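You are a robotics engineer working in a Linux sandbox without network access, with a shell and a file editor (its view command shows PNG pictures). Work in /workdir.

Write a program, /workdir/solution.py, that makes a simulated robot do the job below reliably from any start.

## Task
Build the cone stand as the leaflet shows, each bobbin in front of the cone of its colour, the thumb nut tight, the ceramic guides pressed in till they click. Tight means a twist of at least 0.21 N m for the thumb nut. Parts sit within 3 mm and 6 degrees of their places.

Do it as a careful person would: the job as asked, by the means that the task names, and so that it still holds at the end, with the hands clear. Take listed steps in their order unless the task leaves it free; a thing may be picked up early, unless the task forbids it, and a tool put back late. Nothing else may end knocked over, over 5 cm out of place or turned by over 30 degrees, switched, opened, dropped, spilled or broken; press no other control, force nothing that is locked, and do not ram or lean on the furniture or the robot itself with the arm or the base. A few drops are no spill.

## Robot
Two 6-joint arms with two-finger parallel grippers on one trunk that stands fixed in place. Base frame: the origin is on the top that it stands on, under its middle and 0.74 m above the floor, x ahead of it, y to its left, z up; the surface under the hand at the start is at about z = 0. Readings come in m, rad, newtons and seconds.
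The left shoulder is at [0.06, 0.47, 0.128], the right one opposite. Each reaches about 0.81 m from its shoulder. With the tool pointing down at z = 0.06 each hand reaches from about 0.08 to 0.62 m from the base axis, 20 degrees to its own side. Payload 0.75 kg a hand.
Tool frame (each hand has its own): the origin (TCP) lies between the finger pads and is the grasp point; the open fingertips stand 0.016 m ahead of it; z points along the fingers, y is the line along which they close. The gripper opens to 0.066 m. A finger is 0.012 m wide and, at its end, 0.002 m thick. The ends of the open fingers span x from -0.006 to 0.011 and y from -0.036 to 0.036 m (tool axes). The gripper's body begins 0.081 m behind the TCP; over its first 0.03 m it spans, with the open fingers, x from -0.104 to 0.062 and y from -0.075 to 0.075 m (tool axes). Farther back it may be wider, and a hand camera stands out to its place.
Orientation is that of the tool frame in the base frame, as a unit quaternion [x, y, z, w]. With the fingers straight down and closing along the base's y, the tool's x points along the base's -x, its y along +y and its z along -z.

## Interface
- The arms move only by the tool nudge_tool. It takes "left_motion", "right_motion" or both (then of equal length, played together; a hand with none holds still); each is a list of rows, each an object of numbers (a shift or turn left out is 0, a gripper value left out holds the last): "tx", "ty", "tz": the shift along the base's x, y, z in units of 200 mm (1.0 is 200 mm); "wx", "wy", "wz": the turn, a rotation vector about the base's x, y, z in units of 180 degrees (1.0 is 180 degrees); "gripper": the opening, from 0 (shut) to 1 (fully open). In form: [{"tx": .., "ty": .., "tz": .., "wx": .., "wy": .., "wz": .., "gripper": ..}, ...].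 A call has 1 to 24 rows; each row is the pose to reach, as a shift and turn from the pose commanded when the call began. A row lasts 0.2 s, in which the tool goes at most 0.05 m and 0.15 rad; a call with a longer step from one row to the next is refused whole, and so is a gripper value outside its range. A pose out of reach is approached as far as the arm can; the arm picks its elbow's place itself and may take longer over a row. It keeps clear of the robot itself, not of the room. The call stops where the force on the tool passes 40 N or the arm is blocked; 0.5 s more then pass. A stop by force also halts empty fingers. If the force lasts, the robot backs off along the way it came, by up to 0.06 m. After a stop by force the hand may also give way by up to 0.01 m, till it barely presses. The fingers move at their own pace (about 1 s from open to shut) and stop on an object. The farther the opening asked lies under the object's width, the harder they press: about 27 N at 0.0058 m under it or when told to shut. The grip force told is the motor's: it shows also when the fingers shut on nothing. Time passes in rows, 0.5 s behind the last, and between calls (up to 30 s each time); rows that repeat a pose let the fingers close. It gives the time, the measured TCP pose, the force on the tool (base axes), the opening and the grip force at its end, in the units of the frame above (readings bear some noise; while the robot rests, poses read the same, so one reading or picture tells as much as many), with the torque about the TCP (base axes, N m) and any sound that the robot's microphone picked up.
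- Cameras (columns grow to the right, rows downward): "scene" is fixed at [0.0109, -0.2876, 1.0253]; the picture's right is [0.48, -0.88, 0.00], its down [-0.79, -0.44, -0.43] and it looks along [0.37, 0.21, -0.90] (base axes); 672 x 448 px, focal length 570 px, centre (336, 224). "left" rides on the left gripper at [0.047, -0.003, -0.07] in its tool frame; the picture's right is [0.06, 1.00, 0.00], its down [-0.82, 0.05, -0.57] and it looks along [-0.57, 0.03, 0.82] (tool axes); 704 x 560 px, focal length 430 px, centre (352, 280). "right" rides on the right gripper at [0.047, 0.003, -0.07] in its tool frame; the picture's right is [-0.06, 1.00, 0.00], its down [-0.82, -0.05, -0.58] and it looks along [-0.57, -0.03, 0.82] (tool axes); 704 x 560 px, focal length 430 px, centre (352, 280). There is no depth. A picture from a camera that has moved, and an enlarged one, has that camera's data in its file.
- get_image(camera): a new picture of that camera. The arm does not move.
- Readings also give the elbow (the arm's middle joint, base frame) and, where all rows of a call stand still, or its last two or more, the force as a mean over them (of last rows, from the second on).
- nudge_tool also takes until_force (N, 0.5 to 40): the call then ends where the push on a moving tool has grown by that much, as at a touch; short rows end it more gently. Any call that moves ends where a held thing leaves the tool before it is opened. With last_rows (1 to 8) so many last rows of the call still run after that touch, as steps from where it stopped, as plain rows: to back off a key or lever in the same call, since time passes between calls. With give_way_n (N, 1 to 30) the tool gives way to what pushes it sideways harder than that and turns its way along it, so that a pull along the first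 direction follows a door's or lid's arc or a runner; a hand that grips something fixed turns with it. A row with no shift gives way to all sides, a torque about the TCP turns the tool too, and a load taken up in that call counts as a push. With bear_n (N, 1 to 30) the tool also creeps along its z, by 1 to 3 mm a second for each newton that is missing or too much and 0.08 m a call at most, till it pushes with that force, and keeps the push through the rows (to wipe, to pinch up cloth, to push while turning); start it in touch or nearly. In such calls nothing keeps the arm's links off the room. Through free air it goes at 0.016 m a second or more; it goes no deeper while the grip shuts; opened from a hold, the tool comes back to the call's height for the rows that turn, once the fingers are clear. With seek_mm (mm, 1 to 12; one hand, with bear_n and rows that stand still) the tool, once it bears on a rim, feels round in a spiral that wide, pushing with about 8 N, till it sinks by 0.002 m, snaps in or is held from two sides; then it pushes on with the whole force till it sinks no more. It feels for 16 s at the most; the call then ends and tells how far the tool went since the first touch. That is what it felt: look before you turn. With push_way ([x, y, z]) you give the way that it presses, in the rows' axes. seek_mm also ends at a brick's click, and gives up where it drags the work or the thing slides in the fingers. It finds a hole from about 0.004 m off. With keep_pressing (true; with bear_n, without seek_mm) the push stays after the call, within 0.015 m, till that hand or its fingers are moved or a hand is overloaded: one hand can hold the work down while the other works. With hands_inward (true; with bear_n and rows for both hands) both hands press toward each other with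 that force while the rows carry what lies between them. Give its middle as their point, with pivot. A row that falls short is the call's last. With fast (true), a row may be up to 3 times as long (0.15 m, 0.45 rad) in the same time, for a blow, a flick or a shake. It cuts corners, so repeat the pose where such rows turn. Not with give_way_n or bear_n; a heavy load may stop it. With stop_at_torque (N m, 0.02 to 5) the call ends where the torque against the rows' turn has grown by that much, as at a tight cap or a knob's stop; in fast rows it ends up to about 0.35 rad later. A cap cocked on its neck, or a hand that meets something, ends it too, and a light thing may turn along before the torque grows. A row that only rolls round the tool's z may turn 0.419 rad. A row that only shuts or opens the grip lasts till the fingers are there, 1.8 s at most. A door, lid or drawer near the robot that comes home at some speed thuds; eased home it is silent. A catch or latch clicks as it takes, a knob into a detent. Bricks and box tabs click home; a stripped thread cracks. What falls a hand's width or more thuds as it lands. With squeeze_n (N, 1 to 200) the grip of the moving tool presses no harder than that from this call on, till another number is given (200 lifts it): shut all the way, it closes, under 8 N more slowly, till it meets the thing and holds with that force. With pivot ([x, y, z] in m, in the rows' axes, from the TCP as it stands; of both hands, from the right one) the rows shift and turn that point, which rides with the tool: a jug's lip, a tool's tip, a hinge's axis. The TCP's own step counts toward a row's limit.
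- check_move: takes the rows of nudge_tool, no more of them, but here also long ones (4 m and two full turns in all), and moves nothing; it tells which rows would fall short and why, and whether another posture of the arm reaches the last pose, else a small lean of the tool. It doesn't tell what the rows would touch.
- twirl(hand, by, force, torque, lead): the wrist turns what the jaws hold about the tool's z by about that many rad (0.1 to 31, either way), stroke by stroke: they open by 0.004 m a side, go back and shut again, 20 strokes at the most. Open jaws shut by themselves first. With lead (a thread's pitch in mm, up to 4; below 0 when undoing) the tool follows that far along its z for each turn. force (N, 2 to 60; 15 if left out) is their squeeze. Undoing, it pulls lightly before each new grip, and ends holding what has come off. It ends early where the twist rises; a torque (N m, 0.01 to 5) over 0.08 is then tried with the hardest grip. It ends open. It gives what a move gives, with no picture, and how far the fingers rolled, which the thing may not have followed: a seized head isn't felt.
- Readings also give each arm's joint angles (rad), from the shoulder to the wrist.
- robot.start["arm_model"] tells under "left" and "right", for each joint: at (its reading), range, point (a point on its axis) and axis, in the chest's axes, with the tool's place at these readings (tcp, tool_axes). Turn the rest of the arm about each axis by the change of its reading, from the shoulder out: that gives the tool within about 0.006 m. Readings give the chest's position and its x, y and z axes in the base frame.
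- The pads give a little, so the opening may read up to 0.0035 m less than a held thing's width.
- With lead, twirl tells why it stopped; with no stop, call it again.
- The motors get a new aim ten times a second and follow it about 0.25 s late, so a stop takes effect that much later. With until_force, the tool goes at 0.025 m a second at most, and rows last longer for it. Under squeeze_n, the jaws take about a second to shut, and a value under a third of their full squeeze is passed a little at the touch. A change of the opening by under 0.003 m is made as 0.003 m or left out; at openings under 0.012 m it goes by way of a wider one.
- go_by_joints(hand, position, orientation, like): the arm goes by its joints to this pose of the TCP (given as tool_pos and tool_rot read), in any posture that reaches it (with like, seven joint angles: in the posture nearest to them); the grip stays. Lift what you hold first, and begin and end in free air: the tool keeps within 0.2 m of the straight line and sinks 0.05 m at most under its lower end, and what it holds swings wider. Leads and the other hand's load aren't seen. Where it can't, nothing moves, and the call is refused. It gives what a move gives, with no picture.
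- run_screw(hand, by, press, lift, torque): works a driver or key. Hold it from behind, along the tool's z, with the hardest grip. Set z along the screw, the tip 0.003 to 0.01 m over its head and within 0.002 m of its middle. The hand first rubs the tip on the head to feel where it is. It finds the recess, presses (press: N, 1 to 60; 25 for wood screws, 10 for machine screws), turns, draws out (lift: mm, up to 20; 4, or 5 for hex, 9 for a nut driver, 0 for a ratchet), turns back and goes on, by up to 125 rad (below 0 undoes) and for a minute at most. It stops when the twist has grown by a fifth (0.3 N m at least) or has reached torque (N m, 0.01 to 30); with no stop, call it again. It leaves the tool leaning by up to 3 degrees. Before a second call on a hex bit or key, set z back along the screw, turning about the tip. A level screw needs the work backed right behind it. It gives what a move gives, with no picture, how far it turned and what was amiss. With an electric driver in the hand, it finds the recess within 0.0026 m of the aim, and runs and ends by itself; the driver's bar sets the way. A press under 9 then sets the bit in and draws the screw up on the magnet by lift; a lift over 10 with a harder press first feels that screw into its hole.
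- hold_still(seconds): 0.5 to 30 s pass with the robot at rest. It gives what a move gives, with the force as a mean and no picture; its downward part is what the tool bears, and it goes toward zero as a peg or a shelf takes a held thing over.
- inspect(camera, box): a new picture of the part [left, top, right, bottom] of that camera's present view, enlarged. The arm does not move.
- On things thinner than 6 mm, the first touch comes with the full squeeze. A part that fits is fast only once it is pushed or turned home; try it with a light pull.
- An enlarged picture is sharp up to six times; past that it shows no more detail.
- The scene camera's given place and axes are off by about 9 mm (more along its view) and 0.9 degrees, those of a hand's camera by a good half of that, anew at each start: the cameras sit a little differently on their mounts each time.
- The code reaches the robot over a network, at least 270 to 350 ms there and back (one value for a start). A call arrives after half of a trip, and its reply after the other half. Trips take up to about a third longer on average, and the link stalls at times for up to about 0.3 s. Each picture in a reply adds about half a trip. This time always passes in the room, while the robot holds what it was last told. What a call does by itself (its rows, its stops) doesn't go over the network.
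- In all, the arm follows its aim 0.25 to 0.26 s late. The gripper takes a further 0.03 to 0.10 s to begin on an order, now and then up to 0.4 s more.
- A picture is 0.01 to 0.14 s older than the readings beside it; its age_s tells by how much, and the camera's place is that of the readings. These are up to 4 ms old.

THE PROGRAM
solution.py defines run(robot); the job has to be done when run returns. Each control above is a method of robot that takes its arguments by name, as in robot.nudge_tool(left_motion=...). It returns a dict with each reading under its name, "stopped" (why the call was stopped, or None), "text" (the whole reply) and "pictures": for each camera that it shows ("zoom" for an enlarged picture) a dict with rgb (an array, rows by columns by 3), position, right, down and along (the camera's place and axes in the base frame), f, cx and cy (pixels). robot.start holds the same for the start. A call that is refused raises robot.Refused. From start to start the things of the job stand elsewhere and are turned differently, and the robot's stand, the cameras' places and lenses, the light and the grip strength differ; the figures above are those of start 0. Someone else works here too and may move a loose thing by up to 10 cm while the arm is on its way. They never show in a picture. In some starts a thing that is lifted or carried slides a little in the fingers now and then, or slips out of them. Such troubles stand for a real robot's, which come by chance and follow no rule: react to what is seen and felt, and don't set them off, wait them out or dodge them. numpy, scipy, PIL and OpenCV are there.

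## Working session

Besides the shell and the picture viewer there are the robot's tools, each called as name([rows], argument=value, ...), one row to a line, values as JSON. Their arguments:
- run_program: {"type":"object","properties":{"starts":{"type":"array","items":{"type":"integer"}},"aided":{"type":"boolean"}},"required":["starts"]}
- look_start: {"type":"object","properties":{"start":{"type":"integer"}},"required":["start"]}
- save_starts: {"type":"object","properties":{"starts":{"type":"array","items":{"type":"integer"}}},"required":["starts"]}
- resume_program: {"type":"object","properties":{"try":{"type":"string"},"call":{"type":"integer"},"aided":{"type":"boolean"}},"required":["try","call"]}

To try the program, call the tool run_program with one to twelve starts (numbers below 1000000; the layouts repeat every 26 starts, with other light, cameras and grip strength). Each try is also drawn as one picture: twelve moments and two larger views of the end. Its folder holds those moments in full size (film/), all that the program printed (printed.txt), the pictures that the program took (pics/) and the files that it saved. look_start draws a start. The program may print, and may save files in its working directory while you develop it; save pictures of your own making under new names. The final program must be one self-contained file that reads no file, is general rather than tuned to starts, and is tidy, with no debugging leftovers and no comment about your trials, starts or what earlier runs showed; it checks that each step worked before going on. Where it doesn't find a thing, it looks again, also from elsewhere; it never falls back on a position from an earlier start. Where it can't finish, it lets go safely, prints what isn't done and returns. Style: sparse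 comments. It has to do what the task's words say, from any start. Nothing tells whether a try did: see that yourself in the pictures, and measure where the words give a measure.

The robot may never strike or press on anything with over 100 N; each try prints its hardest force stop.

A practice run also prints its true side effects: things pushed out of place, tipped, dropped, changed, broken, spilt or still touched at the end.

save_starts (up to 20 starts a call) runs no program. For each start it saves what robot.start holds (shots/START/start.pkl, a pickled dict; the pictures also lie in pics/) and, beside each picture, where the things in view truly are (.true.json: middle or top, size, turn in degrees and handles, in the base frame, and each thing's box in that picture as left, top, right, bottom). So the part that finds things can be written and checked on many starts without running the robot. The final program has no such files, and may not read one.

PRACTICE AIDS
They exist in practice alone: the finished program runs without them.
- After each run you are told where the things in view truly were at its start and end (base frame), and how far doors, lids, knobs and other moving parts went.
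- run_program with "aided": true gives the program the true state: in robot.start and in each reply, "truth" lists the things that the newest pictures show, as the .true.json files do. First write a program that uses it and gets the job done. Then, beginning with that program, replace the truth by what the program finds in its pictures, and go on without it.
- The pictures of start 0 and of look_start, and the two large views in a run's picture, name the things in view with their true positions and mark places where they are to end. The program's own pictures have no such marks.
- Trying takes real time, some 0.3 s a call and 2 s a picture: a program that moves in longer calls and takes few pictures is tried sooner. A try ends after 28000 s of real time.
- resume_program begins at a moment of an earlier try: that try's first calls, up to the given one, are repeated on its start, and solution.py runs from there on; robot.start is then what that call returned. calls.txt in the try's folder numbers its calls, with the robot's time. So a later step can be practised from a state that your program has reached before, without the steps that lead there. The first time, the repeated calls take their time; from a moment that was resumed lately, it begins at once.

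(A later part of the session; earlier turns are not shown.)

```bash
cd /workdir; ls; ls src dev; wc -l src/*
```

```text
dev
old
pics
runs
shots
solution.py
src
src_024
src_025
src_027
start0
v
dev:
__pycache__
build.py
data.py
dims.py
dips.py
e1.py
e10.py
e11.py
e12.py
e13.py
e2.py
e3.py
e4.py
e5.py
e6.py
e7.py
e8.py
e9.py
edit.py
fk.py
geo0.py
hook.py
lay.py
mont.py
noise.py
off.py
ov.py
plot.py
refit.py
sim.py
t1.py
t10.py
t11.py
t12.py
t13.py
t14.py
t15.py
t16.py
t17.py
t18.py
t19.py
t2.py
t26.py
t27.py
t3.py
t4.py
t5.py
t6.py
t7.py
t8.py
t8b.py
t9.py
vis.py
xl.py
zall.py
zm.py

src:
__pycache__
a_geom.py
b_parts.py
c_belief.py
d_vision.py
e_arm.py
f_eyes.py
g_hands.py
h_find.py
i_plan.py
j_handle.py
k_job.py
      0 src/__pycache__
    288 src/a_geom.py
    134 src/b_parts.py
    105 src/c_belief.py
    293 src/d_vision.py
    271 src/e_arm.py
    146 src/f_eyes.py
    138 src/g_hands.py
    266 src/h_find.py
    180 src/i_plan.py
    272 src/j_handle.py
    341 src/k_job.py
   2434 total
```

```bash
cd /workdir; cat src/a_geom.py src/b_parts.py src/c_belief.py
```

```text
"""Builds the cone stand with two arms, steering by model fits in the hand cameras."""
import math
from itertools import islice, product

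import cv2
import numpy as np
from scipy.ndimage import map_coordinates
from scipy.spatial.transform import Rotation

MM = 1e-3
DEG = np.pi / 180
EX, EY, EZ = np.eye(3)


# ---------------------------------------------------------------- poses

def unit(v):
    return v / np.maximum(np.linalg.norm(v, axis=-1, keepdims=True), 1e-12)


def norm(v):
    return float(np.linalg.norm(v))


def wrap(a, period=2 * np.pi):
    return (a + period / 2) % period - period / 2


def rot(v):
    x, y, z = map(float, v)
    angle = math.sqrt(x * x + y * y + z * z) + 1e-12
    c, s, k = math.cos(angle), math.sin(angle) / angle, 2 * (math.sin(angle / 2) / angle) ** 2
    return np.array([[c + k * x * x, k * x * y - s * z, k * x * z + s * y],
                     [k * x * y + s * z, c + k * y * y, k * y * z - s * x],
                     [k * x * z - s * y, k * y * z + s * x, c + k * z * z]])


def rotvec(R):
    return Rotation.from_matrix(R).as_rotvec()


def pose(p=(0, 0, 0), R=None):
    T = np.eye(4)
    T[:3, 3] = p
    if R is not None:
        T[:3, :3] = R
    return T


def inv(T):
    return pose(-T[:3, :3].T @ T[:3, 3], T[:3, :3].T)


def apply(T, P):
    return np.asarray(P) @ T[:3, :3].T + T[:3, 3]


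def shifted(T, d):
    """Shifts by d[:3] and turns by d[3:] about the pose's own origin, in the outer axes."""
    return pose(T[:3, 3] + d[:3], rot(d[3:]) @ T[:3, :3])


def gap(A, B):
    """The step that takes B to A."""
    return np.r_[A[:3, 3] - B[:3, 3], rotvec(A[:3, :3] @ B[:3, :3].T)]


def flat_pose(x, y, z, yaw=0.0):
    return pose((x, y, z), rot(EZ * yaw))


def yaw_of(T):
    return float(np.arctan2(T[1, 0], T[0, 0]))


def turn_onto(a, b):
    axis = np.cross(a, b)
    angle = np.arctan2(norm(axis), a @ b)
    if norm(axis) < 1e-9:
        axis = np.cross(a, EX if abs(a[0]) < 0.9 else EY)
    return rot(unit(axis) * angle)


def angle_between(a, b):
    return float(np.arctan2(norm(np.cross(a, b)), a @ b))


def cross_matrix(v):
    return np.array([[0, -v[2], v[1]], [v[2], 0, -v[0]], [-v[1], v[0], 0]])


def hand_axes(heading, tilt=0.0):
    """Fingers down, the camera looking towards the heading; a tilt swings the fingers that way too."""
    return rot(EZ * heading) @ rot(-EY * tilt) @ np.diag([-1.0, 1, -1])


def spaced(low, high, step):
    return np.linspace(low, high, int(np.ceil(abs(high - low) / step - 1e-9)) + 1)


# ---------------------------------------------------------------- solids

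class Lathe:
    """A solid of revolution about z. Profile rows are (radius, height, edge weight) in mm, run anticlockwise."""

    def __init__(self, profile, at=(0, 0, 0)):
        rows = np.array(profile, float)
        self.r, self.z, self.weight = rows[:, 0] * MM, rows[:, 1] * MM, rows[:, 2]
        self.at = np.array(at, float) * MM
        self.dr, self.dz = np.roll(self.r, -1) - self.r, np.roll(self.z, -1) - self.z
        self.centre = self.at + EZ * (self.z.max() + self.z.min()) / 2
        self.radius = np.hypot(self.r.max(), np.ptp(self.z) / 2)

    def edges(self, eye, step):
        eye = eye - self.at
        out = []
        for r, z, w in zip(self.r, self.z, self.weight):
            if w > 0:
                a = np.linspace(0, 2 * np.pi, int(np.clip(2 * np.pi * r / step, 14, 72)), endpoint=False)
                c, s, o = np.cos(a), np.sin(a), np.ones_like(a)
                out.append(np.c_[r * c, r * s, z * o, -s, c, 0 * o, w * o])
        away, bearing = np.hypot(eye[0], eye[1]), np.arctan2(eye[1], eye[0])
        for r, z, dr, dz in zip(self.r, self.z, self.dr, self.dz):
            if dz < 2.5 * MM:
                continue
            cosine = (r + dr / dz * (eye[2] - z)) / max(away, 1e-9)
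            if abs(cosine) < 0.97:
                n = int(np.clip(dz / step, 1, 40))
                t = (np.arange(n) + 0.5) / n
                for a in (bearing + np.arccos(cosine), bearing - np.arccos(cosine)):
                    c, s = np.cos(a), np.sin(a)
                    along = unit(np.array([dr * c, dr * s, dz]))
                    out.append(np.c_[(r + dr * t) * c, (r + dr * t) * s, z + dz * t, np.tile(along, (n, 1)), np.ones(n)])
        out = np.vstack(out) if out else np.zeros((0, 7))
        out[:, :3] += self.at
        return out

    def hit(self, eye, D):
        """For rays eye + t D: the least t at which they meet the solid."""
        e = eye - self.at
        a2, b2, c2 = (D[:, :2] ** 2).sum(1)[:, None], (D[:, :2] @ e[:2])[:, None], e[:2] @ e[:2]
        dz = D[:, 2:3]
        steep = np.abs(self.dz) > 1e-6
        k = self.dr[steep] / self.dz[steep]
        r0 = self.r[steep] + k * (e[2] - self.z[steep])
        a, b, c = a2 - (k * dz) ** 2, b2 - r0 * k * dz, c2 - r0 ** 2
        best = np.full(len(D), np.inf)
        with np.errstate(all='ignore'):
            root = np.sqrt(b * b - a * c)
            for t in ((-b - root) / a, (-b + root) / a):
                s = (e[2] + t * dz - self.z[steep]) / self.dz[steep]
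                best = np.minimum(best, np.where((s >= 0) & (s <= 1) & (t > 0), t, np.inf).min(1))
            if not steep.all():
                t = (self.z[~steep] - e[2]) / dz
                s = (np.sqrt(a2 * t * t + 2 * b2 * t + c2) - self.r[~steep]) / self.dr[~steep]
                best = np.minimum(best, np.where((s >= 0) & (s <= 1) & (t > 0), t, np.inf).min(1))
        return best

    def distance(self, P):
        """From the outer wall and the ends; the bore counts as solid."""
        P = P - self.at
        r, z = np.hypot(P[:, 0], P[:, 1]), P[:, 2]
        top = self.z.argmax() + 1
        side = r - np.interp(z, self.z[1:top], self.r[1:top])
        ends = np.maximum(self.z.min() - z, z - self.z.max())
        return np.hypot(np.maximum(side, 0), np.maximum(ends, 0)) + np.minimum(np.maximum(side, ends), 0)

    def skin(self, step):
        out = []
        for r, z, dr, dz in zip(self.r, self.z, self.dr, self.dz):
            for t in spaced(0, 1, step / max(np.hypot(dr, dz), 1e-6))[:-1]:
                a = spaced(0, 2 * np.pi, step / max(r + dr * t, step))[:-1]
                out.append(np.c_[np.cos(a), np.sin(a), 0 * a] * (r + dr * t) + EZ * (z + dz * t))
        return np.vstack(out) + self.at


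class Box:
    """A block with rounded edges, in mm. Weights are those of its outline, its inner creases and its foot."""

    def __init__(self, low, high, rounding=0.0, weights=(1, 0.5, 0.5)):
        low, high = np.array(low, float) * MM, np.array(high, float) * MM
        self.centre, self.half = (low + high) / 2, (high - low) / 2
        self.rounding, self.weights = rounding * MM, weights
        self.radius = norm(self.half)

    def edges(self, eye, step):
        eye = eye - self.centre
        core = self.half - self.rounding
        out = [np.zeros((0, 7))]
        for k in range(3):
            i, j = (k + 1) % 3, (k + 2) % 3
            if core[k] < 1.2 * MM:
                continue
            n = int(np.clip(2 * core[k] / step, 1, 40))
            for si in (-1, 1):
                for sj in (-1, 1):
                    u, v = si * eye[i] - core[i], sj * eye[j] - core[j]
                    faces = int(u > self.rounding) + int(v > self.rounding)
                    if faces == 0:
                        continue
                    foot = (i == 2 and si < 0) or (j == 2 and sj < 0)
                    w = self.weights[2 if foot else faces - 1]
                    if w == 0:
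                        continue
                    normal = unit(np.array([1.0, 1.0] if faces == 2 else [abs(v), abs(u)]))
                    rows = np.zeros((n, 7))
                    rows[:, k] = ((np.arange(n) + 0.5) / n * 2 - 1) * core[k]
                    rows[:, i] = si * (core[i] + self.rounding * normal[0])
                    rows[:, j] = sj * (core[j] + self.rounding * normal[1])
                    rows[:, 3 + k], rows[:, 6] = 1, w
                    out.append(rows)
        out = np.vstack(out)
        out[:, :3] += self.centre
        return out

    def hit(self, eye, D):
        half = self.half - 0.45 * self.rounding
        with np.errstate(all='ignore'):
            a, b = (self.centre - half - eye) / D, (self.centre + half - eye) / D
        near, far = np.minimum(a, b).max(1), np.maximum(a, b).min(1)
        return np.where((near < far) & (near > 0), near, np.inf)

    def distance(self, P):
        d = np.abs(P - self.centre) - self.half
        return np.linalg.norm(np.maximum(d, 0), axis=1) + np.minimum(d.max(1), 0)

    def skin(self, step):
        P = np.stack(np.meshgrid(*[spaced(-h, h, step) for h in self.half]), -1).reshape(-1, 3)
        return P[(np.abs(P) > self.half - 1e-9).any(1)] + self.centre


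class Wire:
    """A chain of straight edges, in mm."""

    def __init__(self, *points):
        self.points = np.array(points, float) * MM
        self.centre = self.points.mean(0)

    def edges(self, eye, step):
        out = []
        for a, b in zip(self.points[:-1], self.points[1:]):
            n = int(np.clip(norm(b - a) / step, 1, 25))
            t = (np.arange(n)[:, None] + 0.5) / n
            out.append(np.c_[a + t * (b - a), np.tile(unit(b - a), (n, 1)), np.ones(n)])
        return np.vstack(out)


class Shape:
    """Solids, and marks that show as edges but hide nothing."""

    def __init__(self, *solids, marks=()):
        self.solids, self.marks = solids, tuple(marks)
        self.skin = np.vstack([s.skin(7 * MM) for s in solids]) if solids else np.zeros((1, 3))
        self.low, self.high = self.skin.min(0), self.skin.max(0)
        self.centre = (self.low + self.high) / 2
        self.radius = float(np.linalg.norm(self.skin - self.centre, axis=1).max()) + MM

    def edges(self, eye, depth_step):
        return np.vstack([s.edges(eye, depth_step * norm(eye - s.centre)) for s in self.solids + self.marks])

    def hit(self, eye, D):
        best = np.full(len(D), np.inf)
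        length2 = (D * D).sum(1)
        for s in self.solids:
            c = s.centre - eye
            close = np.flatnonzero(c @ c - (D @ c) ** 2 / length2 < s.radius ** 2)
            if len(close):
                best[close] = np.minimum(best[close], s.hit(eye, D[close]))
        return best

    def distance(self, P):
        return np.min([s.distance(P) for s in self.solids], 0)


class Squashed(Shape):
    """A soft shape, pressed to a share of its width along one way."""

    def __init__(self, shape, way, share):
        super().__init__(*shape.solids)
        self.press = np.eye(3) - (1 - share) * np.outer(way, way)
        self.undo = np.linalg.inv(self.press)

    def edges(self, eye, depth_step):
        e = super().edges(self.undo @ eye, depth_step)
        return np.c_[e[:, :3] @ self.press, unit(e[:, 3:6] @ self.press), e[:, 6]]

    def hit(self, eye, D):
        return super().hit(self.undo @ eye, D @ self.undo)
# ---------------------------------------------------------------- the kit, in mm

TRAY_TOP, PLATE_TOP = 9, 14.1
BOSSES, PINS, SOCKET = ((-68, 10), (68, 10)), ((-26, -45), (26, -45)), (0, 10)


def block(x, y, half, top):
    return Box((x - half, y - half, TRAY_TOP), (x + half, y + half, top), 0.7, (1, 0.7, 0.7))


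def peg(x, y, radius, top):
    return Lathe([(0, TRAY_TOP, 0), (radius, TRAY_TOP, 0), (radius, top, 0), (0, top, 0)], (x, y, 0))


def base_shape():
    z, y, wall, hole = PLATE_TOP, SOCKET[1], 14.3, 7.3
    boss = [(5.25, z, 0), (15, z, 0.5), (13, 31.5, 0.7), (12.5, 32, 0), (5.85, 32, 0), (5.25, 31.4, 1)]
    pin = [(0, z, 0), (2.6, z, 0.3), (2.6, 29, 0), (1.7, 30, 0.5), (0, 30, 0)]
    return Shape(Box((-120, -65, 1), (120, 65, z), 4.6, (1, 0, 0.3)),
                 *[Lathe(boss, (*at, 0)) for at in BOSSES], *[Lathe(pin, (*at, 0)) for at in PINS],
                 Box((-wall, y - wall, z), (-hole, y + wall, 42), 0.8), Box((hole, y - wall, z), (wall, y + wall, 42), 0.8),
                 Box((-hole, y - wall, z), (hole, y - hole, 42), 0.8), Box((-hole, y + hole, z), (hole, y + wall, 42), 0.8),
                 marks=[Box((-118.6, -63.6, 0), (118.6, 63.6, 1), 0, (0, 0, 0.5))])


def turned(*profile):
    return Shape(Lathe(profile))


def circle(radius, x, y, z):
    return Lathe([(radius, z, 1), (radius, z, 0)], (x, y, 0))


SHAPES = {
    'base': base_shape(),
    'left tray': Shape(Box((-120, -125, 0), (120, 125, TRAY_TOP), 1), block(0, -90, 13.6, 31), block(80, -90, 13.6, 31),
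                       *[peg(x, y, 4, 14) for x, y in ((0, -5), (0, 85), (-78, 48), (-78, 105), (85, -5), (85, 85))],
                       peg(-82, -96, 12, 17), peg(-82, -18, 12, 17)),
    'right tray': Shape(Box((-125, -120, 0), (115, 120, TRAY_TOP), 1), block(75, -70, 16.6, 39),
                        block(0, 25, 9, 18), block(0, 80, 9, 18),
                        *[Box((-100, y - 5, TRAY_TOP), (-50, y + 5, 17), 0.7) for y in (-35, 35)],
                        peg(0, -30, 2, 14), peg(0, -85, 2, 14), peg(70, 75, 3, 14), peg(70, 5, 7.5, 17)),
    'spindle': turned((0, 0, 0), (4, 0, 0.5), (5, 1, 0.5), (5, 104, 0.7), (4, 105, 1), (0, 105, 0)),
    'dish': turned((5.55, 0, 0), (28.3, 0, 0), (29, 0.7, 1), (29, 11, 1), (26.2, 11, 0.5), (26.2, 4.1, 0.3), (5.55, 4.1, 0.5)),
    'felt': turned((6.4, 0, 0), (23.3, 0, 0), (24, 0.7, 1), (24, 5.3, 1), (23.3, 6, 0.2), (6.4, 6, 0.2), (5.7, 5.3, 1), (5.7, 0.7, 0)),
    'holder': turned((6.2, 0, 0.3), (13.6, 0, 0), (14, 0.4, 1), (9.55, 35.3, 1), (8.8, 36, 0.3), (6.25, 36, 0.2), (5.5, 35.25, 1),
                     (5.5, 0.7, 0.7)),
    'cone': turned((14, 0, 0), (23, 0, 0), (25.2, 1.6, 0.5), (18.4, 69.8, 0.4), (16, 73, 0.3), (10.05, 73, 1), (9.05, 82, 1),
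                   (6.3, 82, 1)),
    'bobbin': turned((3.05, 0, 0), (13, 0, 0.6), (13, 1.1, 0.4), (12.2, 1.1, 0.6), (12.2, 9.85, 0), (13, 9.85, 0.7), (13, 11, 0.7),
                     (11.7, 11, 1), (6, 11, 1), (3.05, 11, 0.7)),
    'mast': Shape(Box((-7, -7, 0), (7, 7, 200), 0.3, (1, 1, 1)), Box((-5, -5, 200), (5, 5, 207.4), 0.1, (1, 1, 0.5)),
                  Lathe([(0, 207.4, 0), (3.9, 207.4, 0), (3.9, 223.2, 0.3), (2.95, 224.2, 1), (0, 224.2, 0)])),
    'guide arm': Shape(Box((-82, -12, 0), (82, 12, 9), 0.4, (1, 1, 1)),
                       marks=[circle(5.35, -68, 0, 9), circle(5.35, 68, 0, 9), Box((-5.7, -5.7, 9), (5.7, 5.7, 9), 0, (1, 1, 1))]),
    'washer': turned((5, 0, 0), (11.6, 0, 0), (12, 0.4, 1), (12, 3.6, 1), (11.6, 4, 0.5), (4.95, 4, 0.5), (4.5, 3.55, 1), (4.5, 0.4, 0)),
    'nut': turned((4.3, 0, 0), (10, 0, 0.5), (10, 6.4, 0), (15.9, 7, 1), (15.9, 17.6, 1), (15.3, 18.2, 0.3), (5, 18.2, 0.3), (4.3, 17.5, 1)),
    'guide': turned((2, 0, 0.5), (3.9, 0, 0.5), (4.65, 0.7, 1), (4.65, 7, 0.3), (8, 7, 1), (8, 15, 1), (7, 16, 0.4), (4, 16, 0.5),
                    (1.95, 13.1, 0.5)),
}

# Where each part belongs on its tray: kind, x, y, height of its foot, turn in degrees.
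TRAYS = {
    'left tray': [('spindle', 0, -90, 9, 0), ('spindle', 80, -90, 9, 0), ('dish', 0, -5, 9, 0), ('dish', 0, 85, 9, 0),
                  ('felt', -82, -96, 17, 0), ('felt', -82, -18, 17, 0), ('holder', -78, 48, 9, 0),
                  ('holder', -78, 105, 9, 0), ('cone', 85, -5, 9, 0), ('cone', 85, 85, 9, 0)],
    'right tray': [('bobbin', 0, -30, 9, 0), ('bobbin', 0, -85, 9, 0), ('mast', 75, -70, 9, 0), ('guide arm', -75, 0, 17, 90),
                   ('washer', 70, 5, 17, 0), ('nut', 70, 75, 9, 0), ('guide', 0, 25, 11, 0), ('guide', 0, 80, 11, 0)],
}

# Log colours beside the trays' wood: brightness, red less green, blue less green.
WOOD = np.array([5.1, 0.13, -0.31])
THREAD = {'brown': (-1.09, 0.35, -0.33), 'blue': (-1.12, -0.33, 0.61)}
COLOURS = {
    'base': {'olive': (-0.25, -0.02, -0.1)}, 'left tray': {'wood': (0, 0, 0)}, 'right tray': {'wood': (0, 0, 0)},
    'spindle': {'steel': (-0.45, -0.02, 0.08)}, 'mast': {'steel': (-0.55, -0.08, 0.14)},
    'dish': {'black': (-1.13, -0.09, 0.24)}, 'felt': {'red': (-0.8, 1.04, 0.12)}, 'holder': {'white': (-0.25, -0.04, 0.08)},
    'cone': THREAD, 'bobbin': {'brown': (-0.66, 0.16, -0.07), 'blue': (-0.62, -0.28, 0.47)},
    'guide arm': {'steel': (-0.04, -0.1, 0.22)}, 'washer': {'brass': (-0.77, 0.16, -0.56)},
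    'nut': {'black': (-1.18, -0.08, 0.19)}, 'guide': {'white': (0.04, -0.06, 0.17)},
}

# The tilts, in degrees, at which a loose thing can rest.
TILTS = {'holder': (0, 97.1), 'guide': (0, 62, 90, 180), 'cone': (0, 95.5), 'spindle': (0, 90), 'mast': (0, 90),
         'dish': (0, 90, 180), 'nut': (0, 50, 90, 180), 'bobbin': (0, 90)}
# Too slender to stand free: how deep each stands in its block.
SLENDER = {'spindle': 22, 'mast': 30}
# How far either way to try the heading of a thing that is not round.
HEADINGS = {'base': 90, 'left tray': 30, 'right tray': 30, 'mast': 180, 'guide arm': 90}


# How a part is held: height of the fingertips on it, its width there, and the turn after which it repeats (0: round).
HOLDS = {'bobbin': (5, 26, 0), 'spindle': (62, 10, 0), 'dish': (6.5, 58, 0), 'felt': (3, 48, 0), 'holder': (22, 22.5, 0),
         'cone': (55, 39.8, 0), 'mast': (155, 14, 90), 'guide arm': (4, 24, 180), 'washer': (2, 24, 0), 'nut': (9, 32, 0),
         'guide': (11, 15.8, 0)}
UPTURNED = {'guide': 9, 'nut': 13, 'dish': 4.5}
SQUEEZE = {'felt': 5}
PITCH = 1.25 * MM


def resting(shape, heading, tilt, x, y, level):
    """The pose at which a shape rests on a level with its middle over x, y."""
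    R = rot(EZ * heading) @ rot(EY * tilt)
    middle = R @ shape.centre
    return pose((x - middle[0], y - middle[1], level - (shape.skin @ R[2]).min()), R)


# One finger in tool axes, y counted outwards from its tip's inner face.
FINGER_BACK = ((-21, 5.4, -39.4), (-1.4, 0, 16.7), (9.3, 0, 16.7))
FINGER_FRONT = ((9.9, 0.6, 13.7), (19.4, 22.8, -35))
FINGER_OUTLINE = ((-26, 6.7, -53.4), (-1.4, 0, 16.7), (9.3, 0, 16.7), (9.9, 0.6, 13.7), (19.4, 22.8, -35), (19.4, 90, -35), (-26, 160, -53.4))
TIP = np.array([4, 0, 15]) * MM


def finger_points(points, opening, side):
    return (np.array(points, float) + EY * opening / 2 / MM) * (1, side, 1)


def finger_shape(opening):
    return Shape(marks=[Wire(*finger_points(line, opening, side)) for line in (FINGER_BACK, FINGER_FRONT) for side in (-1, 1)])


BODY_POINTS = np.vstack([Box(low, high).skin(13 * MM) for low, high in (
    ((-38, -75, -111), (38, 75, -81)), ((-108, -28, -165), (-38, 28, -83)),
    ((30, -14, -100), (64, 14, -62)), ((-40, -45, -215), (40, 45, -111)))])
FINGER_POINTS = np.array([(x, y, 16.7 - s) for s in (0, 3, 6, 10, 15, 21, 28, 36, 45, 55, 65, 75, 85)
                          for x in spaced(-1.4 - 0.35 * s, 9.3 + 0.2 * s, 4 + s / 8)
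                          for y in spaced(0.096 * s, 2 + 0.42 * s, 4 + s / 8)])


def hand_points(opening):
    """Points on the gripper in tool axes, and the room that each should be given."""
    P = np.vstack([BODY_POINTS] + [finger_points(FINGER_POINTS, opening, side) * MM for side in (-1, 1)])
    return P, np.clip(0.07 * (10 * MM - P[:, 2]), 0, 7 * MM)
# ---------------------------------------------------------------- what is believed

def doubt(shift, turn=0.0, pivot=(0, 0, 0)):
    """The covariance of a pose that may be off by so many mm and degrees, turning about a point beside its origin."""
    L = np.diag(np.r_[np.ones(3) * shift * MM, np.ones(3) * turn * DEG])
    L[:3, 3:] = cross_matrix(pivot) @ L[3:, 3:]
    return L @ L.T


class Belief:
    """One Kalman filter over the errors of all frames: joints, hands, cameras and things."""

    def __init__(self):
        self.frames, self.P = [], np.zeros((0, 0))

    def add(self, frame):
        self.frames.append(frame)
        self.P = np.pad(self.P, (0, 6))
        return slice(len(self.P) - 6, len(self.P))

    def factor(self, H):
        """Writes the errors H x as L z with z of unit spread; G z is then the error of all frames."""
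        scale = np.tile(np.repeat([1.0, 0.05], 3), len(H) // 6)[:, None]
        PH = self.P @ (H * scale).T
        value, axes = np.linalg.eigh(H * scale @ PH)
        keep = value > (0.01 * MM) ** 2
        size, axes = np.sqrt(value[keep]), axes[:, keep]
        return axes * size / scale, PH @ axes / size

    def update(self, G, z, cov):
        step = G @ z
        for frame in self.frames:
            frame.correct(step[frame.slot])
        self.P -= G @ (np.eye(len(z)) - cov) @ G.T


class Frame:
    """A pose that rides on a parent. Its error is a shift and a turn in the parent's axes."""

    def __init__(self, belief, parent, local, cov):
        self.belief, self.slot = belief, belief.add(self)
        self.reset(parent, local, cov)

    def reset(self, parent, local, cov):
        self.parent, self.local = parent, local.copy()
        self.fade(0.0, cov)

    def fade(self, kept, cov):
        P = self.belief.P
        P[self.slot] *= kept
        P[:, self.slot] *= kept
        P[self.slot, self.slot] += cov

    def loosen(self, cov):
        self.fade(1.0, cov)

    def tie(self, M):
        """Adds M x to this frame's error."""
        P = self.belief.P
        P[self.slot] += M @ P
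        P[:, self.slot] += P @ M.T

    def correct(self, step):
        self.local = shifted(self.local, step)

    @property
    def T(self):
        return self.local if self.parent is None else self.parent.T @ self.local

    def motion(self, point):
        """How a point on this frame moves and turns with the errors of all frames."""
        if self.parent is None:
            M, R = np.zeros((6, len(self.belief.P))), np.eye(3)
        else:
            M, R = self.parent.motion(point), self.parent.T[:3, :3]
        M[:, self.slot] += np.block([[R, cross_matrix(self.T[:3, 3] - point) @ R], [0 * R, R]])
        return M

    def rides_on(self, frame):
        return self is frame or (isinstance(self.parent, Frame) and self.parent.rides_on(frame))


class Thing(Frame):
    def __init__(self, belief, kind):
        super().__init__(belief, None, np.eye(4), doubt(0))
        self.kind, self.shape = kind, SHAPES.get(kind)
        self.large = kind in ('base', 'left tray', 'right tray')
        self.known = self.fitted = self.sought = False
        self.colour = self.arm = self.home = None
        self.support = 0.0

    def put(self, T, cov, parent=None):
        self.reset(parent, T if parent is None else inv(parent.T) @ T, cov)
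        self.known = True

    def at(self, x=0.0, y=0.0, z=0.0):
        return apply(self.T, np.array([x, y, z]) * MM)

    @property
    def axis(self):
        return self.T[:3, 2]

    @property
    def middle(self):
        return apply(self.T, self.shape.centre)
```

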